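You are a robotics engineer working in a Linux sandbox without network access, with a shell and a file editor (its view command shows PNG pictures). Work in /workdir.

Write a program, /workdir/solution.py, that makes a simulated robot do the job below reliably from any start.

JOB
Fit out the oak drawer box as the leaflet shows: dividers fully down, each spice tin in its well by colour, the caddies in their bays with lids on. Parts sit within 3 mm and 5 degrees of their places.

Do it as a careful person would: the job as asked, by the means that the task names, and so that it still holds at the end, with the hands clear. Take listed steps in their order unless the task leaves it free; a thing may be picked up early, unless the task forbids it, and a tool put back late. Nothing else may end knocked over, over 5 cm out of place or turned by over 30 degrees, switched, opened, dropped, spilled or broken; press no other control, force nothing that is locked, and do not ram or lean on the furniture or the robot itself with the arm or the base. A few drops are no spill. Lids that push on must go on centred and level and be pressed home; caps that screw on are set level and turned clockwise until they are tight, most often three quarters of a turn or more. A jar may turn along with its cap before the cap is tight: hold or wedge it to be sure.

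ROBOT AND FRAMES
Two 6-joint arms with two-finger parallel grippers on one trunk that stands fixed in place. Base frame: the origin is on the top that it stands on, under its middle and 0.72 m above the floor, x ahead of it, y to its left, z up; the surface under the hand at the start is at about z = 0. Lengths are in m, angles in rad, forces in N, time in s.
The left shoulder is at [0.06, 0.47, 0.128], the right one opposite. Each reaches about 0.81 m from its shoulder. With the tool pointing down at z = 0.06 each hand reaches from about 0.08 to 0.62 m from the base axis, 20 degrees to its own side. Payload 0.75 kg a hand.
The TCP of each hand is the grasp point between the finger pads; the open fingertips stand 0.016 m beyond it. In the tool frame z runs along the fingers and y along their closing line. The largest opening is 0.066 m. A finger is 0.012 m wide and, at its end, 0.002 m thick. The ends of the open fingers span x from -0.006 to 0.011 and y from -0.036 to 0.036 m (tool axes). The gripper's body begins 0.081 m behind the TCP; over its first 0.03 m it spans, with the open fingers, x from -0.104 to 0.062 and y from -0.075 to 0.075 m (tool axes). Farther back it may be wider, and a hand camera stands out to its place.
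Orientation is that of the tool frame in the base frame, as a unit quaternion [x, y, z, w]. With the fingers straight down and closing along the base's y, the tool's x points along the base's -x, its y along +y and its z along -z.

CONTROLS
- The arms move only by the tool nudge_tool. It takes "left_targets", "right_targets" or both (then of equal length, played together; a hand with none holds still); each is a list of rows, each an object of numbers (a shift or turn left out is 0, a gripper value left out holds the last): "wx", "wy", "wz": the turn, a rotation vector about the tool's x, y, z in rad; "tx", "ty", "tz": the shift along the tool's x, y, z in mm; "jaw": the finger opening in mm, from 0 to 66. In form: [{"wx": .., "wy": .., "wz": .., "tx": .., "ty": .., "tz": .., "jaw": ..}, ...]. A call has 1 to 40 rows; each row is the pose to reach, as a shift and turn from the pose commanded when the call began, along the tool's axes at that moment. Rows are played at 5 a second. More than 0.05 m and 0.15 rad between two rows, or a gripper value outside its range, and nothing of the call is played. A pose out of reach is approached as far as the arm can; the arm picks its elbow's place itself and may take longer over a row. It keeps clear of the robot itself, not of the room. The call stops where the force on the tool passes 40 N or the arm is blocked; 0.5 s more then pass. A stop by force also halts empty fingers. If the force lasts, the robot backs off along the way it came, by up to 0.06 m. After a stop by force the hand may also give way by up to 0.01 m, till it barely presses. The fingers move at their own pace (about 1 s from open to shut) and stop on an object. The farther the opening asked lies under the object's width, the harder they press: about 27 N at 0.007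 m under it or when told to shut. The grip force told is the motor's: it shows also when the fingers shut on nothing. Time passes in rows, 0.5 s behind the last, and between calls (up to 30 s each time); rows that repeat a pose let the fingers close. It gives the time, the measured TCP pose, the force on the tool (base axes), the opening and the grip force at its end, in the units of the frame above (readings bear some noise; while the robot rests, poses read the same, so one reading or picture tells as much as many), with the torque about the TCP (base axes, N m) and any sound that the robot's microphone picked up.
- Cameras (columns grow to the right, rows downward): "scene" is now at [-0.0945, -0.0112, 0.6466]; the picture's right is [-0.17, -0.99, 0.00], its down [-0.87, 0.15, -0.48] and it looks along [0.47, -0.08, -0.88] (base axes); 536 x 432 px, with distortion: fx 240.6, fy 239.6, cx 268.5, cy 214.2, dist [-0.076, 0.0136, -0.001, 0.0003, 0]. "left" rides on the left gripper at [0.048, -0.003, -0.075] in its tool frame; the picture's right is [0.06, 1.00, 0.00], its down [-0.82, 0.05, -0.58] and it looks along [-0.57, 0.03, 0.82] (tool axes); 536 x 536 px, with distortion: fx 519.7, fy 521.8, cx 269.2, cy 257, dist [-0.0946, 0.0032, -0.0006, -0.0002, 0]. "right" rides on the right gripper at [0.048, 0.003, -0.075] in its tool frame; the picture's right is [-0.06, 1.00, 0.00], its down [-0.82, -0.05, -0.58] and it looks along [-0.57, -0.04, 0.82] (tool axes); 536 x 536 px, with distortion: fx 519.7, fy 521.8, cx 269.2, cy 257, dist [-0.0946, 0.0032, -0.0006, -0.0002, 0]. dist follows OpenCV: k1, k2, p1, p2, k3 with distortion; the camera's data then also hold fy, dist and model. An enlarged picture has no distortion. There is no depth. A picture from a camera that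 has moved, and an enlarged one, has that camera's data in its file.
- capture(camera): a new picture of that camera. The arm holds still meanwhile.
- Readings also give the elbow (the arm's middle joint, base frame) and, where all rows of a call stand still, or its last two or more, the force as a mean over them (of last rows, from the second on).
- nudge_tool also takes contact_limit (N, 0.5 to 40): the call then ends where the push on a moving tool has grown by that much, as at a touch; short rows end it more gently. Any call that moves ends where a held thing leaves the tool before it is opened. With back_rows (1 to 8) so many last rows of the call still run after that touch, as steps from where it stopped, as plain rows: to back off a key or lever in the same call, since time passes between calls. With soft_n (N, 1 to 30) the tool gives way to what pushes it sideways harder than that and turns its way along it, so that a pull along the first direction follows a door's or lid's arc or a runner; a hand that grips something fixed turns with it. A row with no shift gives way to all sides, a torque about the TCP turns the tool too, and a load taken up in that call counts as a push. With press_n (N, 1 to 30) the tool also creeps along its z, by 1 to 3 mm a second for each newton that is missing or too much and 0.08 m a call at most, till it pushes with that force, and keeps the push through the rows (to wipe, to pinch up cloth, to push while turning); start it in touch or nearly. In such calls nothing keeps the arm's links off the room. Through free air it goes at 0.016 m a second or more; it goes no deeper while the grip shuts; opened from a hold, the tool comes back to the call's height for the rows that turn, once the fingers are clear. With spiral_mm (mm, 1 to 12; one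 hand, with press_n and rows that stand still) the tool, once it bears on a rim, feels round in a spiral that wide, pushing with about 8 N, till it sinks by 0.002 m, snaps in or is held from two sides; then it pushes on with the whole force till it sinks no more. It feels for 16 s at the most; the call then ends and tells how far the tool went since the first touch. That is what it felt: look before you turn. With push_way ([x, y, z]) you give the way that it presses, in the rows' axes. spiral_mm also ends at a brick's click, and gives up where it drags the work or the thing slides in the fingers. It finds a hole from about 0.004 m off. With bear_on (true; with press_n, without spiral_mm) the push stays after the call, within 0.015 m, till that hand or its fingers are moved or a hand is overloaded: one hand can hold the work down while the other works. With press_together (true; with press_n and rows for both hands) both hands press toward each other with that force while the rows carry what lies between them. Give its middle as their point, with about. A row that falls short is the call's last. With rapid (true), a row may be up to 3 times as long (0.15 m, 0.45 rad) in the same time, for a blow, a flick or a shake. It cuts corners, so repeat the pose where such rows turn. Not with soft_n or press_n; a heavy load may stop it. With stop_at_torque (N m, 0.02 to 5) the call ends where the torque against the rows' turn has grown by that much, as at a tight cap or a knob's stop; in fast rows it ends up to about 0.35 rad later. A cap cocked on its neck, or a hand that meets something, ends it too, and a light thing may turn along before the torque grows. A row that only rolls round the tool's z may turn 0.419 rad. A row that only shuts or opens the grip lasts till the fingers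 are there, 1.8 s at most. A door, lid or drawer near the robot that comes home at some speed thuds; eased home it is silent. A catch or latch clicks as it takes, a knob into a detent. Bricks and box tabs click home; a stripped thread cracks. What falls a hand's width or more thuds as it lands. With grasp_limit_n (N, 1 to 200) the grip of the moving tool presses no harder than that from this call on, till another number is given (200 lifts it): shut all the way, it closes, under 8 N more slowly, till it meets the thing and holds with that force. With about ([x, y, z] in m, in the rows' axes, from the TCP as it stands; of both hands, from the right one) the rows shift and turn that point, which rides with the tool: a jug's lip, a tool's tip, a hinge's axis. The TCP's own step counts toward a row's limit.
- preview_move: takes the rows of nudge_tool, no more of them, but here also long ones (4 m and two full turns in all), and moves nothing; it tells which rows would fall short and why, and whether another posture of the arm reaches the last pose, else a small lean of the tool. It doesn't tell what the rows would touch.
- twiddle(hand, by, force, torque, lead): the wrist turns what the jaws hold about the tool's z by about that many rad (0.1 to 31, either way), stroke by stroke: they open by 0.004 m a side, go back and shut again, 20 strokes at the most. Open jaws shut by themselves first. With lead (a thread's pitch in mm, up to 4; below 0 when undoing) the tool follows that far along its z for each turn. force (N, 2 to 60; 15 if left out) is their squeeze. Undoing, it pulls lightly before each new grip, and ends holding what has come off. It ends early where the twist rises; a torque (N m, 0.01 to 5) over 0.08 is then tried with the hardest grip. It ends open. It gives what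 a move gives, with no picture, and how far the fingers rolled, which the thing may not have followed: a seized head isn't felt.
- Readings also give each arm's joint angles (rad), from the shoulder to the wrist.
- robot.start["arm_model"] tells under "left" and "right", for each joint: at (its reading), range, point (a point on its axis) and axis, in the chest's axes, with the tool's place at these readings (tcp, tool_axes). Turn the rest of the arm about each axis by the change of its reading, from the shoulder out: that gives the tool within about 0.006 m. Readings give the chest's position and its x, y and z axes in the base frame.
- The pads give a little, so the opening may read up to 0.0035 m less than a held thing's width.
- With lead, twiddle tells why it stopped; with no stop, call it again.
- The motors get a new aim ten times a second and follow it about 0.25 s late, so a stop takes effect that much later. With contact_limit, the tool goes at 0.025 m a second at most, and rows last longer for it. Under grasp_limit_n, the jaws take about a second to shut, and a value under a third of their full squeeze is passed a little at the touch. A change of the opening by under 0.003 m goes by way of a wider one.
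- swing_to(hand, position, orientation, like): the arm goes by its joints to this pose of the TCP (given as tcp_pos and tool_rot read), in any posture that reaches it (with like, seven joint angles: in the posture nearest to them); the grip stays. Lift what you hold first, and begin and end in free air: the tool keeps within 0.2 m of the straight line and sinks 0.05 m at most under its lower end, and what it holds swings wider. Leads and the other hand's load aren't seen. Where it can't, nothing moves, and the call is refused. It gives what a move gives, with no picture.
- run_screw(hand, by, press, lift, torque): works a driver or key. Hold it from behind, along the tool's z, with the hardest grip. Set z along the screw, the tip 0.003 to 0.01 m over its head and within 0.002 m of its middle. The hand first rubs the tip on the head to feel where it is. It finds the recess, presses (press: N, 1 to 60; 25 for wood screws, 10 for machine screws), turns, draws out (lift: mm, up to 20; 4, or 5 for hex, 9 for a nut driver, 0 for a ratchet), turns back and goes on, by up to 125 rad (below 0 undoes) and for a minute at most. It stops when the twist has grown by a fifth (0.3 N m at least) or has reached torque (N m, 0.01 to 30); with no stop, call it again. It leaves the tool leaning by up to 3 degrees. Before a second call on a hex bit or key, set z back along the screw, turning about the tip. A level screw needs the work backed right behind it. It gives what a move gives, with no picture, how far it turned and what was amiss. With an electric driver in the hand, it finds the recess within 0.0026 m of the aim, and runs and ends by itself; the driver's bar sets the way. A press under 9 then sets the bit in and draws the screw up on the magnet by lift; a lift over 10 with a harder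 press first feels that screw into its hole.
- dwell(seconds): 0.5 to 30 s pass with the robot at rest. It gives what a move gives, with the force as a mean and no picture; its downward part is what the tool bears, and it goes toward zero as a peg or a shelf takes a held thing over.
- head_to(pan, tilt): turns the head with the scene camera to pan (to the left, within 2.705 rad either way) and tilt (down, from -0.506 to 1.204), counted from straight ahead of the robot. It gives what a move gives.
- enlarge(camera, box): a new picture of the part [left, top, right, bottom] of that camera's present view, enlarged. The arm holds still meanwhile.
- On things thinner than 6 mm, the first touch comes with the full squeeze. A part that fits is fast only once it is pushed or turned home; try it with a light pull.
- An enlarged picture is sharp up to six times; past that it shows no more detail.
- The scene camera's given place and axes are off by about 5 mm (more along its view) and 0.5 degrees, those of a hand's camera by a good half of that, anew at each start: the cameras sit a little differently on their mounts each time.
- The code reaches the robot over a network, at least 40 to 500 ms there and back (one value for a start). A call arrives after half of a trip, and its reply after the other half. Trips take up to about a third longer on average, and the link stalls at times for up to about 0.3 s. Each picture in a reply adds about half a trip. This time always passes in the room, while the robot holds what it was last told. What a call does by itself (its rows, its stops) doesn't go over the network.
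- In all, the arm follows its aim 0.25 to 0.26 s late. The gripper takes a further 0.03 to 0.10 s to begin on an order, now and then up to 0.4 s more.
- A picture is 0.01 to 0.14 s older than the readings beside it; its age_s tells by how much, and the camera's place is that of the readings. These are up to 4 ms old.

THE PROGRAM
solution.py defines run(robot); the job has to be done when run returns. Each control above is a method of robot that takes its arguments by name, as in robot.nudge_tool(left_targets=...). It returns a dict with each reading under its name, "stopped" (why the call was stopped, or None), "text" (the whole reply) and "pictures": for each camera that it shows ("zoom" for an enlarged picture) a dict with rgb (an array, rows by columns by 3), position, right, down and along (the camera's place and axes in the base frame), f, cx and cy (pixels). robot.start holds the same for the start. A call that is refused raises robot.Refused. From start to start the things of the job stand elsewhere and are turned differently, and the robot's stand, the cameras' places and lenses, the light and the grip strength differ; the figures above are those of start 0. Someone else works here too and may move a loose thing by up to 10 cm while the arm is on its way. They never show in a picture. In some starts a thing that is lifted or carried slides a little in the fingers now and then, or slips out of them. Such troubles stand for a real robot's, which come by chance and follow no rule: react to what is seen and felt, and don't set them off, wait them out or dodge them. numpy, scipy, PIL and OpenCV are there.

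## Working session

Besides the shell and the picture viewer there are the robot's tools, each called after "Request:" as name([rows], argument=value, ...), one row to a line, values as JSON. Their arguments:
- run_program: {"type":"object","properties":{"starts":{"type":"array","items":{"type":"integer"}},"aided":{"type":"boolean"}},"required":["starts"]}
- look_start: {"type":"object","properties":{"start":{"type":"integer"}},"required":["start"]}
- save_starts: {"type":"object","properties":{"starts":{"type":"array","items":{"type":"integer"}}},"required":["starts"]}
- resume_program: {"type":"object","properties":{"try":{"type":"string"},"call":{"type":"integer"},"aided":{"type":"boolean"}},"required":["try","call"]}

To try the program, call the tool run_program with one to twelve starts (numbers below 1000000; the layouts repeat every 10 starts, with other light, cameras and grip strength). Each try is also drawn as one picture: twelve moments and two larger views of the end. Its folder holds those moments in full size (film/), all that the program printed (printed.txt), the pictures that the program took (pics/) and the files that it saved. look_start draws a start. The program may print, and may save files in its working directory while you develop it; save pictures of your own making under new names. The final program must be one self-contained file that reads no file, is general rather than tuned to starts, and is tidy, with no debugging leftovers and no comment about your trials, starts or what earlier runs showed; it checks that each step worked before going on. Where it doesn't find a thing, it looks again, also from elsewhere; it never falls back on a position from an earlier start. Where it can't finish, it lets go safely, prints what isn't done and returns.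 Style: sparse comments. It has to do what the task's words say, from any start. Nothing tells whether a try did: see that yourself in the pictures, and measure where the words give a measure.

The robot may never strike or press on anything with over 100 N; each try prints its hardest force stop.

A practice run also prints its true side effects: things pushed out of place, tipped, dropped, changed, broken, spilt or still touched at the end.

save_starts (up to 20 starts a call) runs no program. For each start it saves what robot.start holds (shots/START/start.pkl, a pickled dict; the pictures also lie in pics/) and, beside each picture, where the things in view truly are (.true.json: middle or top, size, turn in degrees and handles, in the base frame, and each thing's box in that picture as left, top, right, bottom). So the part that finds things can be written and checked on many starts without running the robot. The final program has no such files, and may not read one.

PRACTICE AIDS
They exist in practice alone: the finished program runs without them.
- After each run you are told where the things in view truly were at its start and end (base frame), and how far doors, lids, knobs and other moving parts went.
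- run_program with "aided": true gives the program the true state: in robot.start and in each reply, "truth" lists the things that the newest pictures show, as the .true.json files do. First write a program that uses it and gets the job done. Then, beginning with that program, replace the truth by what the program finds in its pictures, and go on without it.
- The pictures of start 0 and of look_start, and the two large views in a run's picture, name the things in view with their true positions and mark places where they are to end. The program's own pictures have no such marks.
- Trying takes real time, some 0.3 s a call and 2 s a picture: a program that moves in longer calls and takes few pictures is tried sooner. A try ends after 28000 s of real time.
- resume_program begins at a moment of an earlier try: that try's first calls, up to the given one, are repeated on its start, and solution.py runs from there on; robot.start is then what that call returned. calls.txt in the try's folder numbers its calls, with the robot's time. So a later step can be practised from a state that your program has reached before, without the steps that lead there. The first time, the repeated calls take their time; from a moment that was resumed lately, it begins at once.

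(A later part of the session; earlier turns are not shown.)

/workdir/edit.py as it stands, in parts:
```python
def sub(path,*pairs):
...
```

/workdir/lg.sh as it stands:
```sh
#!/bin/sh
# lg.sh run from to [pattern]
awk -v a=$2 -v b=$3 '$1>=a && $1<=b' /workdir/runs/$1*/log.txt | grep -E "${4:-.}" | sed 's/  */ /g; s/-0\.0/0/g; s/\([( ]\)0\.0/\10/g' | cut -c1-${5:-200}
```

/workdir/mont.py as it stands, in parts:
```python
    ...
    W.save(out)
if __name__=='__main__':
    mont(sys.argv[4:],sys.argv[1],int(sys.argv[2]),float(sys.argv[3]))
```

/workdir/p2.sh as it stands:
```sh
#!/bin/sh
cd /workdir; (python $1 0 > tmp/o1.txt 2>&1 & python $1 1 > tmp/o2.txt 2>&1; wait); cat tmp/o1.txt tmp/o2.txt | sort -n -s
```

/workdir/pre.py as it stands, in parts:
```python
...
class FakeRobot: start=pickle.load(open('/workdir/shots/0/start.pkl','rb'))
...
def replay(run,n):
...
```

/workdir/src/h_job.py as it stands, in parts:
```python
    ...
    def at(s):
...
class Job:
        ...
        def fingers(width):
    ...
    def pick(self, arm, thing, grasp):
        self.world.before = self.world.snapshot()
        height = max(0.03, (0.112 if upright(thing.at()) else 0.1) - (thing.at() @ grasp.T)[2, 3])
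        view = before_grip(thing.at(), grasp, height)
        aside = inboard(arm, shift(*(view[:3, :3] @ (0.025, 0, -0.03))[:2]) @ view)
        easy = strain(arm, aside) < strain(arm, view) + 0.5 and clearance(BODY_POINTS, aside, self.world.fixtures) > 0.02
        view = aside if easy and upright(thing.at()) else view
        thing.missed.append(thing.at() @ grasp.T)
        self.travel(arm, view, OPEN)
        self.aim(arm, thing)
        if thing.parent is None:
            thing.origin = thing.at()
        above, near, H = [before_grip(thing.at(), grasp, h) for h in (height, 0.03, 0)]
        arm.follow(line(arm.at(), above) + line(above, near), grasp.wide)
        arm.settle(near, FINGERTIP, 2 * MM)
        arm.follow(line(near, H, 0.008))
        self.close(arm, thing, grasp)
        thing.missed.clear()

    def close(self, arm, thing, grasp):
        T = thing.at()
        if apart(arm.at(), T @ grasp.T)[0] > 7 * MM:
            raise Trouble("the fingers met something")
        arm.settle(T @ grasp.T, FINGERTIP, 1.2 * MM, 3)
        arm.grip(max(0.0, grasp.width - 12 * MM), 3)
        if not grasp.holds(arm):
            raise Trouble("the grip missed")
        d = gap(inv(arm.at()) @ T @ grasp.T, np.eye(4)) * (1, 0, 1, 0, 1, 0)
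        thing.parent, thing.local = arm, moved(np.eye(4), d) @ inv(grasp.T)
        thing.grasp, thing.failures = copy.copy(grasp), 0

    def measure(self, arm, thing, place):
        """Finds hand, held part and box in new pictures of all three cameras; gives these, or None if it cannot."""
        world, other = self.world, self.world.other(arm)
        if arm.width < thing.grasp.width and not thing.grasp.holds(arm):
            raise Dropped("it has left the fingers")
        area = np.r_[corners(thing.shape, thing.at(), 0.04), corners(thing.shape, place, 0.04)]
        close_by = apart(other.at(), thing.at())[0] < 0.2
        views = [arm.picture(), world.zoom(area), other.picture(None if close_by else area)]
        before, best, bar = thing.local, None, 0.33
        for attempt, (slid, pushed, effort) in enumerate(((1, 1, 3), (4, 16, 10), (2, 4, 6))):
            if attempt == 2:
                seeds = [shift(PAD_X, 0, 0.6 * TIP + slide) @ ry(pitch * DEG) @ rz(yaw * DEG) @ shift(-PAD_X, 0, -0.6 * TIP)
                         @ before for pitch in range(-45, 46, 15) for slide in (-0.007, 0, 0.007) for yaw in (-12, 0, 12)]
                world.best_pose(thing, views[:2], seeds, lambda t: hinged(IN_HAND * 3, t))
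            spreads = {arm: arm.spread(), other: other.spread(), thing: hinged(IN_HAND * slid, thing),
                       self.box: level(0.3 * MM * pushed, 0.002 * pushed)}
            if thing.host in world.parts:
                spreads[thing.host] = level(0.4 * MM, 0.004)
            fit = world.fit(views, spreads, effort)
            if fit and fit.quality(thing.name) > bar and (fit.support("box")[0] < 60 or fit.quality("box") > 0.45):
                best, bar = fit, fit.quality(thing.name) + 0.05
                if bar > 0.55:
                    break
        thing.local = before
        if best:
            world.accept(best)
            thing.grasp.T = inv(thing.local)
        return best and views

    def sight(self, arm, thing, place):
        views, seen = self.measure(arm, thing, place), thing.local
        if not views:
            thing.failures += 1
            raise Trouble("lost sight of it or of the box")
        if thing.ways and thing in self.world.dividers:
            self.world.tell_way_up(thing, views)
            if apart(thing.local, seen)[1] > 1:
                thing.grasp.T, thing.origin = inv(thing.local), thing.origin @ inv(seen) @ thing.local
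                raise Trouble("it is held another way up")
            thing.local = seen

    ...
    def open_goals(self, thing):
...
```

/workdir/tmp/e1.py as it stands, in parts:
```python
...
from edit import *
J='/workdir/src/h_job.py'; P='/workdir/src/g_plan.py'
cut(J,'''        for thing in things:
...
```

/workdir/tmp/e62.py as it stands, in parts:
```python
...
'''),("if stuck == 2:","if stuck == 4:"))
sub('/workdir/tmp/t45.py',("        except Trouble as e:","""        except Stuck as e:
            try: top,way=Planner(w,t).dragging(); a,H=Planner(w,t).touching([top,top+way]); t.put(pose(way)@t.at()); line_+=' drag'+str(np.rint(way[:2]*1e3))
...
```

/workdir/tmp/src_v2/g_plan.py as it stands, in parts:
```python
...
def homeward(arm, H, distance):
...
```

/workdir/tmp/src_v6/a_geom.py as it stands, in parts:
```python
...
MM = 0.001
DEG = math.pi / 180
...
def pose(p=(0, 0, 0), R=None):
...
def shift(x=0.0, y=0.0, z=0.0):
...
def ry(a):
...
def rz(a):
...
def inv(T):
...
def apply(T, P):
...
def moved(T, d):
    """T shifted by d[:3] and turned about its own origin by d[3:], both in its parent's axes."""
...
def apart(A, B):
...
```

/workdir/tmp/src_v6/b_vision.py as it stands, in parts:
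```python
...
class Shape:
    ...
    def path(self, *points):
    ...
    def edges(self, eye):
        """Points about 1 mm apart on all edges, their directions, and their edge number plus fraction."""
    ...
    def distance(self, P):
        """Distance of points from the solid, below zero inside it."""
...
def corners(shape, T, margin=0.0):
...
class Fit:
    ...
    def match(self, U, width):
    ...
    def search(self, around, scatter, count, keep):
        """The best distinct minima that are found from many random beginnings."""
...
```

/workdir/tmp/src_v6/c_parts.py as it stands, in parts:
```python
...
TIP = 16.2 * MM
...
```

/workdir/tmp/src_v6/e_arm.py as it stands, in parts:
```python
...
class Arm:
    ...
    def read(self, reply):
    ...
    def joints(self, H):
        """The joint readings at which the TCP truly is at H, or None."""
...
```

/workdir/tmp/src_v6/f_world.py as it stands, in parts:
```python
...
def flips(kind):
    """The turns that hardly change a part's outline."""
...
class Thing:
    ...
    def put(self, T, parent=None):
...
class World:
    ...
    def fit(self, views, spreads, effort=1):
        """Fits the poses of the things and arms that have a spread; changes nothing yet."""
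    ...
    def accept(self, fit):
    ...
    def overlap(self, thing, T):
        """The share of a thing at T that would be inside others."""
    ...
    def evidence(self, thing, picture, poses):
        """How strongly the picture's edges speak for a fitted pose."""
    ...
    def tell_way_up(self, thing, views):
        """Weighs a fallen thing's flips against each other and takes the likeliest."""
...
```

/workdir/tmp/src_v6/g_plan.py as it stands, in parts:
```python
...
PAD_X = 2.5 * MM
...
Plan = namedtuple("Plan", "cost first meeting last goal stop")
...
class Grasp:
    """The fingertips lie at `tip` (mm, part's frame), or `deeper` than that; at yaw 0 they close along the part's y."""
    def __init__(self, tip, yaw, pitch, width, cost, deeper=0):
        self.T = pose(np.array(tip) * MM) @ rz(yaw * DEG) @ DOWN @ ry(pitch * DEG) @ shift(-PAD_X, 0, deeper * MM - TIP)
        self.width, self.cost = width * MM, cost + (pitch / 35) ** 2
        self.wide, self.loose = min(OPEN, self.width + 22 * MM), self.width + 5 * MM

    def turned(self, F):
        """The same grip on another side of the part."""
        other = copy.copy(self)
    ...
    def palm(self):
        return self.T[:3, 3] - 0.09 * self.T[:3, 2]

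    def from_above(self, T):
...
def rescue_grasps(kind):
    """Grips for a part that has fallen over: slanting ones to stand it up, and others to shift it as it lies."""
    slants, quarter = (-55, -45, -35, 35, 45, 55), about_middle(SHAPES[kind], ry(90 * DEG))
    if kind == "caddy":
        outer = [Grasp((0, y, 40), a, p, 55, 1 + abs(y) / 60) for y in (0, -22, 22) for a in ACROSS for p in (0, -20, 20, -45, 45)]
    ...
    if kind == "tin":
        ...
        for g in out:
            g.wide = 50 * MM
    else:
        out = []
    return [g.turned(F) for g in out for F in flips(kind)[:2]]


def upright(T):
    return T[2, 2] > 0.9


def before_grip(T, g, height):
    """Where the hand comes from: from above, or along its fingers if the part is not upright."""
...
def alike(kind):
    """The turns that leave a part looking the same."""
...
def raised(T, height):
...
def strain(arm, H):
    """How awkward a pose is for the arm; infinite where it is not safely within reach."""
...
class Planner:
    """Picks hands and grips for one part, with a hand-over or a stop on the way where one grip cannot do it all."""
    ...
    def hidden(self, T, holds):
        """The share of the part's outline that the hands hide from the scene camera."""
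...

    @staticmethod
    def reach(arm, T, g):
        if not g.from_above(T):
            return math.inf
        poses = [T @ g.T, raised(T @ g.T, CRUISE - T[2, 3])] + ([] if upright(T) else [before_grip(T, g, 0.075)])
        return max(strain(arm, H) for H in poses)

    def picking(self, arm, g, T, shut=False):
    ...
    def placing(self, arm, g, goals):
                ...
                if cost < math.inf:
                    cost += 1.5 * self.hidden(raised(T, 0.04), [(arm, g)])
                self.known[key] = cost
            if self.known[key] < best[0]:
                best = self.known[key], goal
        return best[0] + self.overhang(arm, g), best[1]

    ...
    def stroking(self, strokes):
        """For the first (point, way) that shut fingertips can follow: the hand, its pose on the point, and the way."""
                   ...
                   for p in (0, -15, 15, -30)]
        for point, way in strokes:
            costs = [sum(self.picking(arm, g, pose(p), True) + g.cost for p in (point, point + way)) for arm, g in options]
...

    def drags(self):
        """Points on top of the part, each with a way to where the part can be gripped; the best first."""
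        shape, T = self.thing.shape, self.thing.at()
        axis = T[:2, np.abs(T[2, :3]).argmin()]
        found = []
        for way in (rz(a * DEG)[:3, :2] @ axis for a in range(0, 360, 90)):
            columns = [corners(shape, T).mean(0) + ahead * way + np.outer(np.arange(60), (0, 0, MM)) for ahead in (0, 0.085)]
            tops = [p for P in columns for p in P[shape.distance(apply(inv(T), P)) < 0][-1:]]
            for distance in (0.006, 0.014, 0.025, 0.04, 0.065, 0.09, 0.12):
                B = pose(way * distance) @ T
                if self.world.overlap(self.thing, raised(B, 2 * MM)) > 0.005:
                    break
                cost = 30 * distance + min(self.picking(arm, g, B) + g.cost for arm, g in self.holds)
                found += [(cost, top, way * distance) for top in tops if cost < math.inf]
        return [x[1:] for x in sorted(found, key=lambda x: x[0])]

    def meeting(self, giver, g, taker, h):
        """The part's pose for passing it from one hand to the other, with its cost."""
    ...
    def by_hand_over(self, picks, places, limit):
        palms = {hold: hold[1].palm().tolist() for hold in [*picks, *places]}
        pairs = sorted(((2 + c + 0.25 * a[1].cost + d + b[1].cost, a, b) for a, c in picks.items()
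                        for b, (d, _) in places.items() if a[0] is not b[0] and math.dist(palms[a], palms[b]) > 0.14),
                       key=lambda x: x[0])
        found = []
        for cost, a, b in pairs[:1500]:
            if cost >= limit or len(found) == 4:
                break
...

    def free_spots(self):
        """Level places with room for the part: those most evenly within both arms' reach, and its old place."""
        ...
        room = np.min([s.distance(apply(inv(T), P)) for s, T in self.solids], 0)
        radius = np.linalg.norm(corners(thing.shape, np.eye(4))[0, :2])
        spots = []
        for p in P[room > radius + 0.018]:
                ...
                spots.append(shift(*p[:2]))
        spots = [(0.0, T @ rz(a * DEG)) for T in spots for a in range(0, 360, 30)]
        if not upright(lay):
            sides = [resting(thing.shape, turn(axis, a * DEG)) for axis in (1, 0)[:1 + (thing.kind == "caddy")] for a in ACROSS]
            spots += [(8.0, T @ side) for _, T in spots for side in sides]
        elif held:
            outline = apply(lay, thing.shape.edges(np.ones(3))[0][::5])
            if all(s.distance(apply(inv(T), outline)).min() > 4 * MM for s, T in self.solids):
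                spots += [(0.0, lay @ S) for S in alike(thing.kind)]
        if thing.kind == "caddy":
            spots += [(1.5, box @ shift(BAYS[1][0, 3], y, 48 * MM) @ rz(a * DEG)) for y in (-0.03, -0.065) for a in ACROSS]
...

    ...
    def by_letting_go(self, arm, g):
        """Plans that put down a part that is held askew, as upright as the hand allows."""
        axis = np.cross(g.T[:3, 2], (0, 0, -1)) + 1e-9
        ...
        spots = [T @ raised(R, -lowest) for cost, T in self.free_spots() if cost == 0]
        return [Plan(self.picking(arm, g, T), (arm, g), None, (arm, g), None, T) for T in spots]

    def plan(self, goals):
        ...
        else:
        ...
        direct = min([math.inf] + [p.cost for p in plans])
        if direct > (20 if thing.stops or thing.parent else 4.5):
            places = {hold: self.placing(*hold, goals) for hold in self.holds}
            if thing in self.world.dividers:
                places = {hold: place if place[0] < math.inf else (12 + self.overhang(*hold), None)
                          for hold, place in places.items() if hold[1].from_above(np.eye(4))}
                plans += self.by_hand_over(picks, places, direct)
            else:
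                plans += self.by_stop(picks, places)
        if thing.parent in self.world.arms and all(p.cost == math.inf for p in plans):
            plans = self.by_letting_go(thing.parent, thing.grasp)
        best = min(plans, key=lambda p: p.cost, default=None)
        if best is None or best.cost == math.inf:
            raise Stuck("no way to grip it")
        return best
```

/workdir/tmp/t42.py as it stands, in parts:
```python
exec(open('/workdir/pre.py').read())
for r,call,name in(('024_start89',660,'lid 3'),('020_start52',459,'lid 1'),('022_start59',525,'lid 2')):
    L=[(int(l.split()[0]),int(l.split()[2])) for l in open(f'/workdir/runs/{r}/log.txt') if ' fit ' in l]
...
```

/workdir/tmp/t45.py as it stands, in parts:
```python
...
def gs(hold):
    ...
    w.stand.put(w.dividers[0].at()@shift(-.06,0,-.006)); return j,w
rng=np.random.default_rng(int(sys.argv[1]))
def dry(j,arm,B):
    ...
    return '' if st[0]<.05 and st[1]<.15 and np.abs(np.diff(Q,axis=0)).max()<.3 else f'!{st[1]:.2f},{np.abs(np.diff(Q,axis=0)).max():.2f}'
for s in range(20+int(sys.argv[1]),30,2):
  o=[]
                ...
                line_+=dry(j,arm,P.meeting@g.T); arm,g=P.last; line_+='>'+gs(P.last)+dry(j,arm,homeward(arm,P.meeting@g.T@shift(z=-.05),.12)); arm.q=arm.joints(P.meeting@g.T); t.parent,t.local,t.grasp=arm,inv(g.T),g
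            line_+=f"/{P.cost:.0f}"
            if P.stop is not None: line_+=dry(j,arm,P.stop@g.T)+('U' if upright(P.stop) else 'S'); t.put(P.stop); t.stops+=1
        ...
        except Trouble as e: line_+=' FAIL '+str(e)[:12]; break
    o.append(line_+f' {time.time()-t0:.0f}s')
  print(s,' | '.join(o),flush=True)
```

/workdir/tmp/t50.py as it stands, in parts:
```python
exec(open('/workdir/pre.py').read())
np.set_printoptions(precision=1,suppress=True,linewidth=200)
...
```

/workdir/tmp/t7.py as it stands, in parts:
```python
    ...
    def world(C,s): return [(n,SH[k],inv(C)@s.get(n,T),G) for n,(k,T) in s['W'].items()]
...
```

```bash
cd /workdir && for s in 96 98 93 94; do echo $s; ./lg.sh 025_start$s 0 9999 'PLAN|TROUBLE|REFRESH' 150 | tail -11; ls runs/025_start$s/f*.pkl | tail -1; done; cat crop.py; cat pv.py
```

```text
96
 48 PLAN dark divider R(0,-28,15|30) cost 3.9 1.0s real 94 robot 75
 58 TROUBLE dark divider Dropped('let go for practice') ['(236 474 268)', '(217 46 155)']
 72 REFRESH (252.2 42.6 0)(0 0 -92.7) missing [] 
 72 PLAN STROKE left (252 40 55) (1 25 0)
 77 TROUBLE dark divider Stuck('no way to grip it') ['(240 471 270)', '(240 -471 270)']
 91 REFRESH (253.8 35.8 4.4)(-49.5 -50.7 -78.3) missing [] 
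 91 TROUBLE dark divider Stuck('no way to get at it') ['(241 471 270)', '(240 -471 269)']
 105 REFRESH (253.8 35.8 4.4)(-49.5 -50.7 -78.3) missing [] 
 105 TROUBLE dark divider Stuck('no way to get at it') ['(241 471 271)', '(240 -471 269)']
 119 REFRESH (253.8 35.8 4.4)(-49.5 -50.7 -78.3) missing [] 
runs/025_start96/f098.pkl
98
 49 PLAN dark divider L(0,-12,15|-20) cost 1.4 0.7s real 87 robot 77
 59 TROUBLE dark divider Dropped('let go for practice') ['(335 62 125)', '(241 -472 270)']
 78 REFRESH (347.0 70.0 10.8)(35.6 39.5 -90.7) missing [] 
 78 PLAN STROKE left (347 57 46) (119 -10 0)
 85 TROUBLE dark divider Stuck('no way to grip it') ['(241 471 270)', '(241 -471 271)']
 102 REFRESH (385.6 75.7 14.9)(70.0 68.5 -77.5) missing [] 
 102 TROUBLE dark divider Stuck('no way to get at it') ['(240 472 269)', '(241 -471 271)']
 116 REFRESH (386.5 72.1 12.7)(69.7 68.4 -77.1) missing [] 
 116 TROUBLE dark divider Stuck('no way to get at it') ['(240 472 269)', '(241 -471 271)']
 130 REFRESH (385.8 75.1 14.6)(69.9 68.5 -77.3) missing [] 
runs/025_start98/f119.pkl
93
 259 PLAN cross divider 2 L(0,-46,15|-10) cost 2.0 2.1s real 987 robot 692
 268 TROUBLE cross divider 2 Dropped('let go for practice') ['(334 140 130)', '(240 -472 271)']
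 281 REFRESH (377.7 140.5 5.3)(21.7 21.4 -88.3) missing [] 
 281 PLAN STROKE left (378 133 47) (-120 0 0)
 287 TROUBLE cross divider 2 Stuck('no way to grip it') ['(241 471 270)', '(241 -472 271)']
 298 REFRESH (367.0 134.9 2.9)(22.5 22.3 -88.1) missing [] 
 298 PLAN STROKE left (367 132 43) (-120 0 0)
 306 TROUBLE cross divider 2 Stuck('no way to grip it') ['(240 470 269)', '(241 -472 271)']
 326 REFRESH (368.0 149.5 4.0)(69.6 69.1 -69.6) missing [] 
 326 TROUBLE cross divider 2 Stuck('no way to get at it') ['(241 471 270)', '(240 -472 271)']
 340 REFRESH (367.9 149.5 4.0)(69.6 69.1 -69.6) missing [] 
runs/025_start93/f197.pkl
94
 164 REFRESH (364.8 145.0 19.6)(-31.9 -32.0 -85.9) missing [] 
 164 PLAN STROKE left (367 158 57) (0 6 0)
 169 TROUBLE twin divider Stuck('no way to grip it') ['(240 470 269)', '(239 -471 269)']
 180 REFRESH (364.0 152.0 19.8)(-25.5 -25.6 -87.4) missing [] 
 180 PLAN STROKE left (366 163 60) (-0 -65 0)
 185 TROUBLE twin divider Stuck('no way to grip it') ['(240 470 271)', '(239 -471 269)']
 196 REFRESH (364.0 152.8 19.7)(-24.6 -24.7 -87.5) missing [] 
 196 PLAN STROKE left (366 163 60) (-0 -40 0)
 201 TROUBLE twin divider Stuck('no way to grip it') ['(240 471 269)', '(239 -471 269)']
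 212 REFRESH (364.0 153.5 19.6)(-23.7 -23.8 -87.7) missing [] 
 212 PLAN STROKE left (366 164 60) (-0 -40 0)
runs/025_start94/f153.pkl
"""crop.py run:fit:view:u,v,size ... raw crops"""
import sys,pickle,cv2,numpy as np
ims=[]
for a in sys.argv[1:]:
    r,n,v,*c=a.split(':'); d=pickle.load(open(f'/workdir/runs/{r}/f{int(n):03d}.pkl','rb'))[1][int(v)]
    x=cv2.imdecode(d['png'],1)[...,::-1]; im=np.zeros((536,536,3),np.uint8); im[:len(x)]=x
    if c: u,v_,s=map(int,c[0].split(',')); im=cv2.getRectSubPix(im,(s,s),(u,v_))
    im=cv2.resize(im,(400,400),interpolation=cv2.INTER_CUBIC); im=(255*(im/255.)**.7).astype(np.uint8); cv2.putText(im,a[-12:],(3,394),0,.5,(0,255,255),1); ims.append(im)
while len(ims)%4 and len(ims)>4: ims.append(ims[0]*0)
cv2.imwrite('/workdir/tmp/a.png',np.vstack([np.hstack(ims[i:i+4]) for i in range(0,len(ims),4)]))
"""pv.py run:call[:n] ... -> the n-th zoom picture at or after that call"""
import sys,glob,cv2,numpy as np
ims=[]
for a in sys.argv[1:]:
    r,c,*n=a.split(':'); d=glob.glob(f'/workdir/runs/{r}')[0]
    if c[0]=='f': im=cv2.imread(f'{d}/f{int(c[1:]):03d}.jpg'); L=[im[:,i:i+536] for i in range(0,im.shape[1],536)]; L=[L[int(k)] for k in n[0]] if n else L; name=c
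    else:
        f=[f for f in sorted(glob.glob(d+'/pics/*.png'),key=lambda f:int(f.split('/')[-1].split('_')[0])) if int(f.split('/')[-1].split('_')[0])>=int(c)][int(n[0]) if n else 0]; L=[cv2.imread(f)]; name=f.split('/')[-1]
    for x in L:
        im=np.zeros((536,536,3),np.uint8); im[:min(536,x.shape[0])]=x[:536]; cv2.putText(im,r[-2:]+' '+name,(3,528),0,.6,(0,255,255),2); ims.append(cv2.resize(im,(400,400),interpolation=cv2.INTER_AREA))
while len(ims)%4 and len(ims)>4: ims.append(ims[0]*0)
cv2.imwrite('/workdir/tmp/a.png',np.vstack([np.hstack(ims[i:i+4]) for i in range(0,len(ims),4)]))
```

```bash
cd /workdir && python crop.py 025_start96:98:0 025_start98:119:0 025_start93:197:0 025_start94:153:0 025_start96:98:1 025_start98:119:1 025_start93:197:1 025_start94:153:1
```

```text
(no output)
```

View /workdir/tmp/a.png

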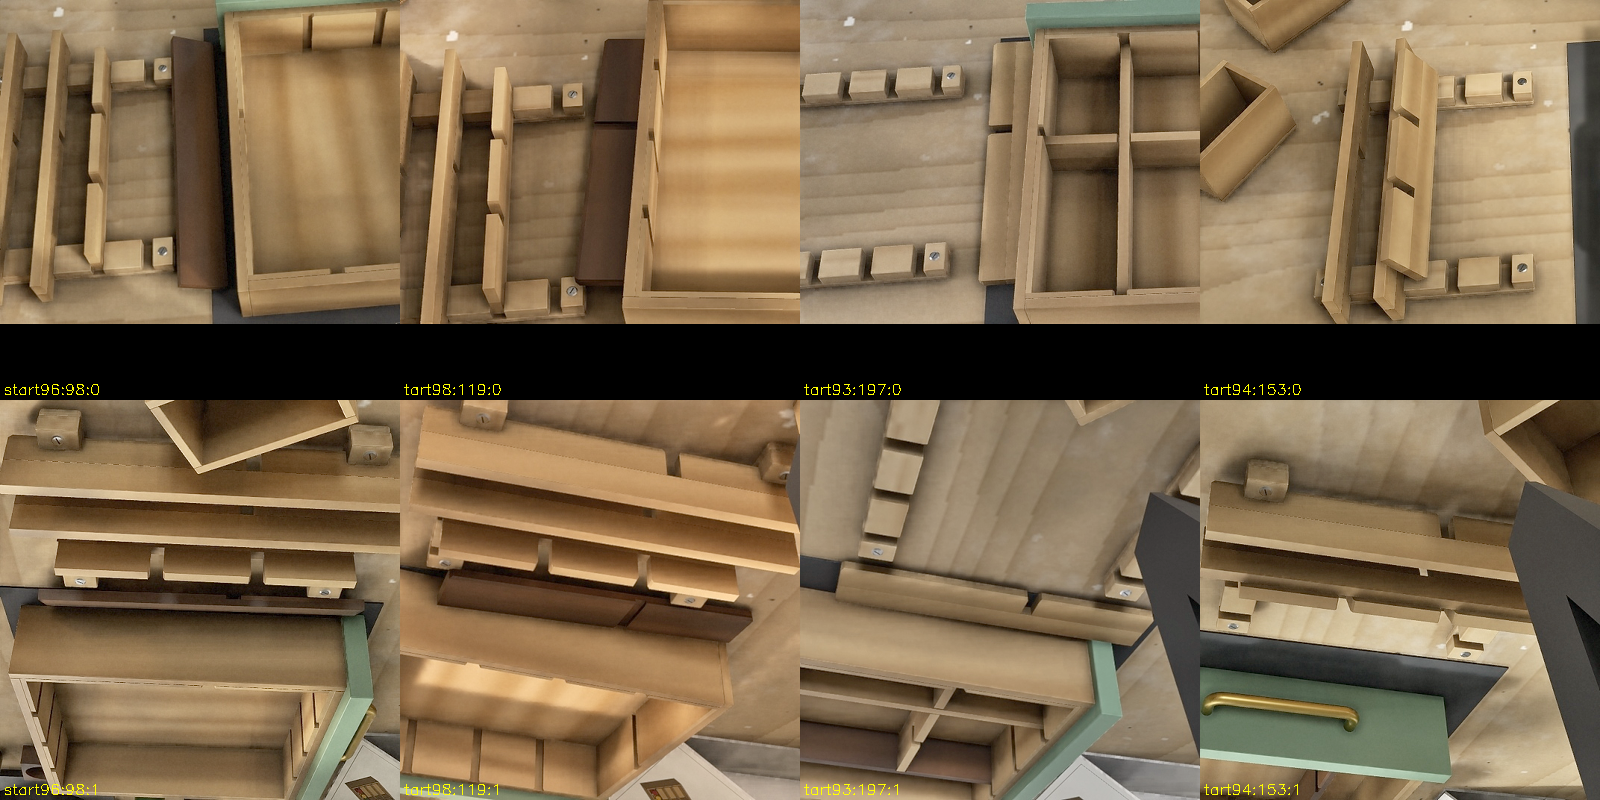

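```bash
cd /workdir && export OMP_NUM_THREADS=1; cat > tmp/e2.py <<'EOF'
import sys; sys.path.insert(0,'/workdir')
from edit import *
J='/workdir/src/h_job.py'; P='/workdir/src/g_plan.py'
sub(P,('''self.width + 5 * MM

    def turned''','''self.width + 5 * MM
        self.give = np.eye(4)  # how the grip changes as the fingers shut

    def turned'''),
('''        return self.T[:3, 3] - 0.09 * self.T[:3, 2]
''','''        return apply(self.T, (-0.024, 0, -0.09))
'''),
('''            g.wide = 50 * MM
    else:''','''            g.wide = 50 * MM
        out += [Grasp((0, y, 30), a, p, 8, 3 + abs(y) / 20) for y in (0, -15) for a in ACROSS for p in (0, -20, 20)]
    else:'''),
('''def upright(T):''','''def righting_grasps(kind):
    """Grips askew on a leaning divider's upper edge, which stand it up as the fingers shut."""
    out = [Grasp((0, 0, 0), a, p, 8, abs(roll) / 40, 7).turned(shift(z=31 * MM) @ ry(roll * DEG))
           for a in ACROSS for p in (0, -20, 20) for roll in (-40, -20, 20, 40)]
    for g in out:
        roll = math.atan(g.T[0, 2] / g.T[2, 2])
        g.give = inv(g.T) @ shift(z=27 * MM) @ ry(-roll) @ shift(z=-31 * MM) @ g.T
    return [g.turned(F) for g in out for F in flips(kind)[:2]]


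def side_by_side(first, second, room):
    """For each pair of holds, whether the two hands may be able to have them at once."""
    (a, u, i), (b, v, j) = [map(np.array, zip(*[(g.palm(), g.T[:3, 2], arm.outward) for arm, g in holds]))
                            for holds in (first, second)]
    return (np.linalg.norm(a[:, None] - b, axis=2) > room) & (u @ v.T > -0.5) & (i[:, None] != j)


def upright(T):'''),
('''    @staticmethod
    def overhang(arm, g):
        """Grows steeply as the part's weight gets the leverage to turn it in the fingers."""
        return (abs(apply(g.T, (PAD_X, 0, TIP))[1]) / (2.7 * MM * arm.squeeze)) ** 8
''','''    def overhang(self, arm, g):
        """Grows steeply as the part's weight gets the leverage to turn it in the fingers."""
        lever = (3.2 if self.thing.kind == "twin" else 2.7) * MM * arm.squeeze
        return (abs(apply(g.T, (PAD_X, 0, TIP))[1]) / lever) ** 8
'''),
('''                    cost += 1.5 * self.hidden(raised(T, 0.04), [(arm, g)])
''','''                    cost += 1.5 * self.hidden(raised(T, 0.04), [(arm, g)])
                if cost < math.inf and self.thing in self.world.dividers:  # these may turn in the fingers
                    cost += 2.5 * any(strain(arm, raised(T, 0.06) @ g.T @ ry(a * DEG)) == math.inf for a in (-7, 7))
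'''),
('''            columns = [corners(shape, T).mean(0) + ahead * way + np.outer(np.arange(60), (0, 0, MM)) for ahead in (0, 0.085)]''',
'''            columns = [middle + ahead * way + np.outer(np.arange(60), (0, 0, MM)) for ahead in (0, 0.085, 0.112, -0.085)]'''),
('''        axis = T[:2, np.abs(T[2, :3]).argmin()]
        found = []''','''        axis = T[:2, 1 if self.thing in self.world.dividers else np.abs(T[2, :3]).argmin()]
        middle, sunk, found = corners(shape, T).mean(0), self.world.overlap(self.thing, raised(T, 2 * MM)), []'''),
('''            for distance in (0.006, 0.014, 0.025, 0.04, 0.065, 0.09, 0.12):
                B = pose(way * distance) @ T
                if self.world.overlap(self.thing, raised(B, 2 * MM)) > 0.005:
                    break
                cost = 30 * distance + min(self.picking(arm, g, B) + g.cost for arm, g in self.holds)
                found += [(cost, top, way * distance) for top in tops if cost < math.inf]
''','''            for distance in (0.006, 0.014, 0.025, 0.04, 0.065, 0.09, 0.12, 0.16, 0.2):
                B = pose(way * distance) @ T
                if self.world.overlap(self.thing, raised(B, 2 * MM)) > sunk + 0.01 or not 0.08 < B[0, 3] < 0.58:
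                    break
                room = min(s.distance(apply(inv(S), [middle + way * distance]))[0] for s, S in self.solids)
                cost = min([30 - 200 * min(room, 0.05)] + [self.picking(arm, g, B) + g.cost for arm, g in self.holds])
                found += [(cost + 30 * distance, top, way * distance) for top in tops]
'''),
('''        for point, way in strokes:''','''        for point, way in strokes[:24]:'''),
('''        palms = {hold: hold[1].palm().tolist() for hold in [*picks, *places]}
        pairs = sorted(((2 + c + 0.25 * a[1].cost + d + b[1].cost, a, b) for a, c in picks.items()
                        for b, (d, _) in places.items() if a[0] is not b[0] and math.dist(palms[a], palms[b]) > 0.14),
                       key=lambda x: x[0])
        found = []
        for cost, a, b in pairs[:1500]:
''','''        """Plans that pass the part into a grip that places it, or from which further passes lead to one."""
        givers, takers = list(picks), list(places)
        onward = direct = np.array([places[hold][0] + hold[1].cost for hold in takers])
        detour = np.array([8 + g.cost + self.overhang(arm, g) for arm, g in takers])
        for _ in range(2):
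            further = np.where(side_by_side(takers, takers, 0.195), onward, math.inf).min(1)
            onward = np.where(direct < math.inf, direct, detour + further)
        pairs = [(2 + picks[givers[i]] + 0.25 * givers[i][1].cost + onward[j], givers[i], takers[j])
                 for i, j in np.argwhere(side_by_side(givers, takers, 0.15))]
        found = []
        for cost, a, b in sorted(pairs, key=lambda x: x[0])[:2500]:
'''),
('''        radius = np.linalg.norm(corners(thing.shape, np.eye(4))[0, :2])
        spots = []''','''        radius = min(0.055, np.linalg.norm(corners(thing.shape, np.eye(4))[0, :2]))
        spots = []'''),
('''        spots = [(0.0, T @ rz(a * DEG)) for T in spots for a in range(0, 360, 30)]
''','''        spots = [T @ rz(a * DEG) for T in spots for a in range(0, 360, 30)]
        spots = [(0.0, T) for T in spots if self.stands_clear(T, 15 * MM)]
'''),
('''        elif held:
            outline = apply(lay, thing.shape.edges(np.ones(3))[0][::5])
            if all(s.distance(apply(inv(T), outline)).min() > 4 * MM for s, T in self.solids):
                spots += [(0.0, lay @ S) for S in alike(thing.kind)]
''','''        elif held and self.stands_clear(raised(lay, 20 * MM * (thing in self.world.dividers)), 4 * MM):
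            spots += [(0.0, lay @ S) for S in alike(thing.kind)]
'''),
('''    def free_spots(self):''','''    def stands_clear(self, T, room):
        outline = apply(T, self.thing.shape.edges(np.ones(3))[0][::5])
        return all(s.distance(apply(inv(S), outline)).min() > room for s, S in self.solids)

    def free_spots(self):'''),
('''        """Plans that put down a part that is held askew, as upright as the hand allows."""''',
'''        """Plans that put down a held part as upright as the hand allows, best where it came from."""'''),
('''        return [Plan(self.picking(arm, g, T), (arm, g), None, (arm, g), None, T) for T in spots]
''','''        costs = [self.picking(arm, g, T) + 3 * (apart(T, self.thing.origin)[0] > 0.01) for T in spots]
        return [Plan(cost, (arm, g), None, (arm, g), None, T) for cost, T in zip(costs, spots)]

    def by_righting(self):
        holds = [(arm, g) for arm in self.world.arms for g in righting_grasps(self.thing.kind)]
        return [Plan(self.picking(*h, self.thing.at()) + h[1].cost, h, None, h, None, None) for h in holds]
'''),
('''        if direct > (20 if thing.stops or thing.parent else 4.5):''','''        if picks and direct > (20 if thing.stops or thing.parent else 4.5):'''),
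('''                places = {hold: place if place[0] < math.inf else (12 + self.overhang(*hold), None)
                          for hold, place in places.items() if hold[1].from_above(np.eye(4))}
''',''),
('''        if thing.parent in self.world.arms and all(p.cost == math.inf for p in plans):
            plans = self.by_letting_go(thing.parent, thing.grasp)
''','''        if thing.parent in self.world.arms and all(p.cost == math.inf for p in plans):
            plans = self.by_letting_go(thing.parent, thing.grasp)
        elif thing in self.world.dividers and not picks:
            plans = self.by_righting()
'''),
)
sub(J,('''        thing.parent, thing.local = arm, moved(np.eye(4), d) @ inv(grasp.T)
        thing.grasp, thing.failures = copy.copy(grasp), 0
''','''        thing.grasp, thing.failures = copy.copy(grasp), 0
        thing.grasp.T = grasp.T @ grasp.give
        thing.parent, thing.local = arm, moved(np.eye(4), d) @ inv(thing.grasp.T)
'''))
EOF
python tmp/e2.py; cat > tmp/t51.py <<'EOF'
src=open('/workdir/tmp/t45.py').read(); exec(src[:src.index('for s in range(20+')].replace('int(sys.argv[1])','0'))
def walk(j,t,n=5):
    w=j.world; line_=''; t0=time.time()
    for _ in range(n):
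        try:
            P=Planner(w,t).plan(j.open_goals(t)); arm,g=P.first
            if t.parent is not arm:
                line_+=dry(j,arm,before_grip(t.at(),g,.075)); arm.q=arm.joints(t.at()@g.T); t.origin=t.at(); line_+=' '+gs(P.first)+('right' if not np.allclose(g.give,np.eye(4)) else ''); g=copy.copy(g); g.T=g.T@g.give; t.parent,t.local,t.grasp=arm,inv(g.T),g
            if P.meeting is not None:
                line_+=dry(j,arm,P.meeting@g.T); arm,g=P.last; line_+='>'+gs(P.last)+dry(j,arm,homeward(arm,P.meeting@g.T@shift(z=-.05),.12)); arm.q=arm.joints(P.meeting@g.T); t.parent,t.local,t.grasp=arm,inv(g.T),g
            line_+=f"/{P.cost:.0f}"
            if P.stop is not None: line_+=dry(j,arm,P.stop@g.T)+('U' if upright(P.stop) else 'S'); t.put(P.stop); t.stops+=1
            if P.goal is not None: line_+=dry(j,arm,raised(P.goal[0].at()@P.goal[1]@g.T,.07))+' OK'; break
        except Stuck as e:
            try: a,H,way=Planner(w,t).stroking(Planner(w,t).drags()); t.put(pose(way)@t.at()); line_+=' drag'+str(np.rint(way[:2]*1e3))
            except Stuck as e: line_+=' FAIL '+str(e); break
        except Trouble as e: line_+=' FAIL '+str(e)[:12]; break
    return line_+f' {time.time()-t0:.0f}s'
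def fit_at(run,call):
    import re
    return max(int(m.group(2)) for l in open(f'runs/{run}/log.txt') for m in [re.match(r' *(\d+) +fit (\d+)',l)] if m and int(m.group(1))<=call)
if __name__=='__main__':
  for r,call,name in [(96,72,'dark divider'),(96,91,'dark divider'),(98,78,'dark divider'),(98,102,'dark divider'),(93,281,'cross divider 2'),(93,326,'cross divider 2'),(94,164,'twin divider'),(94,196,'twin divider'),(97,71,'dark divider')][int(sys.argv[1])::2]:
    run_=f'025_start{r}'; w,_,_,_=replay(run_,fit_at(run_,call)); j=Job(FakeRobot()); j.world=w; j.box=w.box; t=w.N[name]; t.ways=[[F,0] for F in flips(t.kind)]
    for a in w.arms: a.squeeze=25; a.side_limit=.72; a.command=a.at()
    print(r,call,np.round(t.at()[2,:3],2),walk(j,t),flush=True)
EOF
./p2.sh tmp/t51.py;  (SQ=18 python tmp/t16.py 24 25 28 29 21 > tmp/o1.txt & SQ=24 python tmp/t16.py 24 25 28 27 21 > tmp/o2.txt; wait); cat tmp/o1.txt tmp/o2.txt | cut -c1-170
```

```text
93 281 [ 0.46 -0.    0.89]  drag[-160.    1.] R(0,46,15|-10)/3 OK 43s
93 326 [ 0.99 -0.    0.12]  drag[ 0. 25.] L(-3,-14,20|0)>R(0,46,15|-0)/6 OK 14s
94 164 [-0.65 -0.    0.76]  drag[0. 6.] R(8,0,20|-0)>L(0,-56,15|20)/14>R(0,56,15|10)/4 OK 33s
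94 196 [-0.53 -0.    0.85]  L(4,-0,26|-0)right/2/3U R(0,12,15|-30)/2 OK 3s
96 72 [ 0. -0.  1.]  L(-4,-0,26|-0)right/2>R(0,100,15|30)/47>L(0,-28,15|20)/13>R(0,46,15|30)/4 OK 7s
96 91 [-0.9   0.    0.43]  L(4,-0,26|-0)right/2>R(0,100,15|30)/47>L(0,-28,15|20)/13>R(0,46,15|30)/4 OK 6s
97 71 [ 1.   -0.    0.03]  drag[119.  18.] L(-8,-14,20|0)>R(0,46,15|20)/4 OK 15s
98 78 [0.73 0.08 0.67]  drag[-159.   13.] L(-3,0,20|0)>R(0,-64,15|10)/6 OK 26s
98 102 [1.   0.07 0.03]  drag[ 1. 14.] drag[-6.  1.] drag[-6.  1.] drag[1. 6.] drag[-6.  1.] 38s
24 33 dar:L(0,46|10)>R(0,-28|30)@05.4 twi:L(0,-56|0)>R(0,56|20)@1806.1 cro:L(0,46|-20)3.5 cro:L(0,46|30)3.4 yel:R(38|20)5.9[5s] L(-26,0,43|10)STOP[12  6  0]2.9
25 43 dar:L(0,-28|-20)2.4 twi:L(0,56|10)>R(0,-56|10)@-206.2 cro:L(0,-28|-10)1.1 cro:L(0,-12|-20)0.8 bla:R(38|20)4.0 L(43|-20)STOP[  8 -10   0]3.0 L(43|0)STOP[14 10  0]3.3
28 42 dar:L(0,-12|-20)1.3 twi:L(0,56|10)>R(0,-56|10)@-206.2 cro:L(0,-28|20)2.6 cro:L(0,-46|30)3.7 L(43|30)STOP[12  0  0]3.2 L(43|-20)STOP[12 -6  0]3.2 L(43|0)STOP[12  0  
29 31 dar:L(0,46|10)>R(0,-28|30)@05.6 twi:L(0,-12|0)0.6 cro:L(15|0)1.0 cro:L(15|0)0.9 R(0,-20,43|-30)STOP[  6 -12   0]3.6
21 35 dar:L(0,-28|10)>R(0,46|30)@-1605.5 twi:L(0,-12|-20)1.6 cro:L(0,-12|0)1.6 cro:L(0,-28|30)>R(0,46|10)@1604.8 cad:L(0,42,43|-20)4.0 L(43|0)STOP[ 8 10  0]3.3
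24 35 dar:L(0,46|10)>R(0,-28|30)@04.8 twi:L(0,-56|0)>R(0,56|20)@1804.6 cro:L(0,46|-20)2.3 cro:L(0,46|30)2.2 yel:R(38|20)5.9[5s] L(-26,0,43|10)STOP[12  6  0]2.9
25 44 dar:L(0,-46|-20)2.1 twi:L(0,56|10)>R(0,-56|10)@-204.8 cro:L(0,-28|-10)1.1 cro:L(0,-12|-20)0.8 bla:R(38|20)4.0 L(43|-20)STOP[  8 -10   0]3.0 L(43|0)STOP[14 10  0]3.1
28 42 dar:L(0,-12|-20)1.3 twi:L(0,56|10)>R(0,-56|10)@-204.8 cro:L(0,-46|-20)2.2 cro:L(0,-46|30)2.6 L(43|30)STOP[12  0  0]3.2 L(43|-20)STOP[12 -6  0]3.2 L(43|0)STOP[12  0 
27 29 dar:L(0,-28|10)>R(0,46|30)@-1604.9 twi:L(0,-12|-20)1.6 cro:L(15|-10)1.7 cro:L(0,-46|30)3.2 cad:L(0,-42,43|-20)3.6 L(43|0)STOP[10  8  0]2.7
21 34 dar:L(0,-28|10)>R(0,46|30)@-1604.9 twi:L(0,-12|-20)1.6 cro:L(0,-12|0)1.6 cro:L(0,-28|30)>R(0,46|10)@1604.2 L(43|0)STOP[ 8 10  0]3.3
```

```bash
cd /workdir && export OMP_NUM_THREADS=1; cat > tmp/e3.py <<'EOF'
import sys; sys.path.insert(0,'/workdir')
from edit import *
J='/workdir/src/h_job.py'; P='/workdir/src/g_plan.py'
sub(P,('''> sunk + 0.01 or not''','''> sunk + 0.6 * distance or not'''),
('''        elif held and self.stands_clear(raised(lay, 20 * MM * (thing in self.world.dividers)), 4 * MM):
            spots += [(0.0, lay @ S) for S in alike(thing.kind)]
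''','''        elif held and self.stands_clear(raised(lay, 20 * MM * (thing in self.world.dividers)), 4 * MM):
            spots += [(0.0, lay @ S) for S in alike(thing.kind) + [rz(math.pi)]]
'''),
('''        if thing.parent in self.world.arms and all(p.cost == math.inf for p in plans):
            plans = self.by_letting_go(thing.parent, thing.grasp)
''','''        if thing.parent in self.world.arms and all(p.cost > 20 for p in plans):
            plans += self.by_letting_go(thing.parent, thing.grasp)
'''),
('''        costs = [self.picking(arm, g, T) + 3 *''','''        costs = [20 + self.picking(arm, g, T) + 3 *'''))
sub(J,('''                thing.grasp.T, thing.origin = inv(thing.local), thing.origin @ inv(seen) @ thing.local
''','''                thing.grasp.T = inv(thing.local)
'''),
('''        if thing.parent is None:
            thing.origin = thing.at()''','''        if thing.origin is None or (thing.parent is None and thing not in self.world.dividers):
            thing.origin = thing.at()'''))
EOF
python tmp/e3.py; ./p2.sh tmp/t51.py; ./lg.sh 025_start91 0 150 'PLAN|TROUBLE|REFRESH|MEAS|CHECK' 150; ./lg.sh 025_start97 130 420 'PLAN|TROUBLE|REFRESH|CHECK' 150 | head -20
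```

```text
93 281 [ 0.46 -0.    0.89]  drag[-160.    1.] R(0,46,15|-10)/3 OK 44s
93 326 [ 0.99 -0.    0.12]  drag[ 0. 25.] L(-3,-14,20|0)>R(0,46,15|-0)/6 OK 13s
94 164 [-0.65 -0.    0.76]  drag[40. -0.] R(8,0,20|-0)>L(0,-56,15|20)/15>R(0,56,15|10)/4 OK 34s
94 196 [-0.53 -0.    0.85]  L(4,-0,26|-0)right/2/23U R(0,12,15|-30)/2 OK 3s
96 72 [ 0. -0.  1.]  L(-4,-0,26|-0)right/2/23U L(0,46,15|20)>R(0,-46,15|20)/5 OK 6s
96 91 [-0.9   0.    0.43]  L(4,-0,26|-0)right/2/23U L(0,46,15|20)>R(0,-46,15|20)/5 OK 6s
97 71 [ 1.   -0.    0.03]  drag[119.  18.] L(-8,-14,20|0)>R(0,46,15|20)/4 OK 15s
98 78 [0.73 0.08 0.67]  drag[-159.   13.] L(-3,0,20|0)>R(0,-64,15|10)/6 OK 26s
98 102 [1.   0.07 0.03]  drag[-198.   20.] L(-3,0,20|0)>R(0,-46,15|10)/4 OK 10s
 52 PLAN dark divider L(0,-28,15|10) (360 0 105)180 R(0,46,15|30) cost 5.0 4.0s real 102 robot 92
 61 TROUBLE dark divider Dropped('let go for practice') ['(332 96 124)', '(241 -470 270)']
 74 REFRESH (361.0 126.7 22.6)(67.4 -67.8 69.5) missing [] 
 74 PLAN STROKE left (362 105 44) (-0 -25 0)
 79 TROUBLE dark divider Stuck('no way to grip it') ['(241 471 270)', '(240 -469 270)']
 93 REFRESH (363.9 104.9 21.8)(70.2 -69.5 69.4) missing [] 
 93 PLAN dark divider L(-3,0,20|0) (300 0 105)60 R(0,46,15|10) cost 4.5 6.8s real 482 robot 210
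 110 MEAS 
 122 MEAS off(-0.3 0.4 74.1)(2.2 -0.9 -0.6) est-true(-0.1 0.3 0.1)
 128 MEAS off(-0.2 -0.2 45.7)(1.2 0.3 0) est-true(-0.7 1.0 -0.3)
 132 MEAS off(-0.4 0 0.2)(0.1 0.8 0.1) est-true(-0.6 0.6 0.2)
 139 CHECK dark divider True off(0.3 0.4 0)(0 0 0) est-true(0.8 1.2 0)
 139 PLAN twin divider L(0,-12,15|-10) cost 1.7 2.4s real 583 robot 355
 130 REFRESH (472.8 119.5 19.2)(59.0 77.4 -69.0) missing [] 
 130 PLAN dark divider L(3,0,20|-0) (360 -50 105)-120 R(0,46,15|20) cost 5.4 5.3s real 786 robot 376
 176 CHECK dark divider True off(-0.2 0.5 0)(0 0 0) est-true(0.4 0.7 0)
 176 PLAN twin divider L(0,-12,15|-20) cost 1.7 0.7s real 896 robot 533
 217 CHECK twin divider True off(0.7 0.2 0)(0 0 0.2) est-true(0 0.4 0)
 217 PLAN cross divider 1 L(0,-12,15|-10) cost 1.7 2.6s real 967 robot 612
 226 TROUBLE cross divider 1 Dropped('let go for practice') ['(303 -38 147)', '(239 -471 272)']
 240 REFRESH (318.4 -36.9 10.1)(0.4 -0.5 87.4) missing [] 
 240 PLAN cross divider 1 R(0,46,15|10) cost 1.2 2.6s real 1056 robot 652
 245 TROUBLE cross divider 1 Trouble('it lies another way up') ['(241 470 270)', '(288 -36 110)']
 250 REFRESH None missing [] 
 250 TROUBLE cross divider 1 Stuck('no way to get at it') ['(241 470 270)', '(240 -471 270)']
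 261 REFRESH (319.2 -36.7 10.1)(0.7 -0.7 87.4) missing [] 
 261 PLAN cross divider 1 R(0,46,15|-10) cost 1.4 3.0s real 1135 robot 714
 322 TROUBLE cross divider 1 Trouble('it did not go in') ['(241 471 270)', '(356 -106 62)']
 327 REFRESH None missing [] 
 327 PLAN cross divider 1 R(-1,44,16|-7) cost 1.4 0s real 1296 robot 865
 377 TROUBLE cross divider 1 Trouble('it did not go in') ['(241 471 270)', '(355 -105 62)']
 382 REFRESH None missing [] 
 382 PLAN cross divider 1 R(-1,44,16|-4) (360 -50 105)160 L(0,-100,15|30) cost 20.2 1.7s real 1411 robot 956
```

```bash
cd /workdir && export OMP_NUM_THREADS=1; cat > tmp/t52.py <<'EOF'
exec(open('/workdir/pre.py').read())
import re
np.set_printoptions(precision=0,suppress=True,linewidth=200)
def meas(run,lo,hi):
    o=[];last=None;cur=None;k=0
    for l in open(f'runs/{run}/log.txt'):
        m=re.match(r' *(\d+) +fit (\d+)',l)
        if m: last=int(m.group(2))
        m=re.search(r'PLAN (.*?) [LR]\(',l)
        if m: cur=m.group(1); k=0
        if 'STAGE' in l: k=9
        m=re.search(r'MEAS (off\(\S+ \S+ (\S+?)\))?',l)
        if m and cur and 'divider' in cur and lo<=int(l.split()[0])<=hi and k<9 and (not m.group(2) or float(m.group(2))>60): o.append((run,last,cur))
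    return o
C=meas('025_start91',100,125)+meas('025_start97',261,420)+meas('022_start59',0,999)+meas('025_start90',0,999)+meas('025_start95',0,999)
for run,n,name in C[int(sys.argv[1])::2]:
    w,views,spreads,effort=replay(run,n); t=w.N[name]; fit=w.fit(views,spreads,effort); w.accept(fit); T=t.local
    same=np.array([[w.evidence(t,v,{name:T@F}) for F in flips(t.kind)] for v in views]); same-=same[:,:1]
    t.ways=ways=[[F,0.] for F in flips(t.kind)]; w.tell_way_up(t,views); a=np.array([x[1] for x in ways])
    print(run[-2:],n,name[:5],'refit',a-a[0],'same',same.sum(0),*same[:,1:],flush=True)
EOF
./p2.sh tmp/t52.py
```

```text
59 21 dark  refit [  0. -24. -44. -23.] same [  0. -27. -47. -25.] [ -0. -10.  -1.] [-12.  -8.  -9.] [-15. -29. -15.]
59 31 cross refit [  0. -18. -28. -17.] same [  0. -19. -27. -12.] [-2. -2.  7.] [ 0.  3. -0.] [-18. -28. -19.]
59 20 dark  refit [  0. -53. -71. -42.] same [  0. -53. -67. -43.] [-24. -19. -20.] [-28. -43. -30.] [-0. -5.  6.]
59 26 twin  refit [  0. -82. -78. -14.] same [  0. -83. -82. -29.] [-22. -20. -15.] [-32. -32. -15.] [-30. -30.   1.]
59 36 cross refit [  0. -20. -41. -26.] same [  0. -18. -38. -24.] [ 5. -8. -0.] [-0.  1.  2.] [-23. -30. -26.]
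90 22 dark  refit [  0. -32. -11. -26.] same [  0. -30.  -9. -24.] [ 1.  4. -8.] [-20.  -2.  -6.] [-11. -10. -10.]
90 64 twin  refit [   0. -125. -129.  -16.] same [   0. -135. -138.  -73.] [-88. -91. -53.] [-40. -40. -15.] [-7. -7. -5.]
90 101 cross refit [  0. -33. -25. -25.] same [  0. -33. -24. -27.] [-6. -7.  0.] [ 0. -0. -0.] [-27. -16. -27.]
90 143 cross refit [  0. -51. -46. -42.] same [  0. -53. -45. -44.] [-14.  -4.  -5.] [-7. -8. -6.] [-32. -33. -34.]
90 23 dark  refit [  0. -67. -82. -57.] same [  0. -70. -85. -63.] [-40. -29. -29.] [-13. -19. -16.] [-17. -37. -18.]
90 65 twin  refit [   0. -120. -121.  -19.] same [   0. -121. -123.  -44.] [-18. -19.  -4.] [-64. -66. -35.] [-39. -38.  -5.]
90 142 cross refit [  0. -64. -62. -43.] same [  0. -62. -63. -45.] [-52. -54. -44.] [-11.  -8.  -0.] [ 1. -1. -1.]
91 71 dark  refit [  0. -37.   5. -26.] same [  0. -34.   6. -26.] [-35.   0. -31.] [-2.  1. -0.] [2. 5. 6.]
91 72 dark  refit [ 0. 73. 70. 34.] same [ 0. 16. 65. 28.] [-13.  -0.  -0.] [ 9. 19.  6.] [20. 46. 22.]
95 48 twin  refit [   0. -128. -129.   -7.] same [   0. -134. -140.  -89.] [-80. -85. -65.] [-36. -37.  -8.] [-17. -18. -16.]
95 94 cross refit [  0. -74. -30. -76.] same [  0. -77. -89. -78.] [-54. -69. -63.] [-23. -15. -16.] [ 0. -6.  0.]
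95 131 cross refit [  0.  -6. -10.  -5.] same [ 0. -7. -6. -3.] [-8. -1. -0.] [ -3.  -7. -10.] [4. 2. 7.]
95 22 dark  refit [  0. -32. -26. -40.] same [  0. -30. -25. -40.] [ -7. -11. -12.] [-14.  -9. -20.] [-9. -4. -8.]
95 49 twin  refit [   0. -157.  -95.  -16.] same [   0. -100. -103.  -30.] [-19. -19. -15.] [-1. -1.  0.] [-80. -83. -15.]
95 95 cross refit [  0. -25. -20.  -8.] same [  0. -26. -25. -10.] [  1. -11.   0.] [-23. -10. -10.] [-3. -3. -0.]
97 154 cross refit [ 0. 32. 50. 93.] same [  0. -14.  -7.  31.] [-6. -3. -1.] [-2.  1.  4.] [-5. -5. 28.]
97 172 cross refit [ 0.  6. -9. 26.] same [  0.   5. -11.  27.] [ 2.  4. 13.] [  3. -14.  14.] [ 0. -0. -0.]
97 174 cross refit [  0.  40. -11.  72.] same [  0.  -4. -13.  32.] [ -2. -12.  -0.] [0. 2. 4.] [-2. -2. 28.]
97 163 cross refit [ 0.  2. 11. 57.] same [ 0.  1. 10. 56.] [ 1. 12. 18.] [1. 3. 7.] [-1. -5. 31.]
97 173 cross refit [  0.  -7. -25.  10.] same [  0.  -5. -26.   8.] [-0. -0. -1.] [-0. -4. 21.] [ -5. -22. -13.]
```

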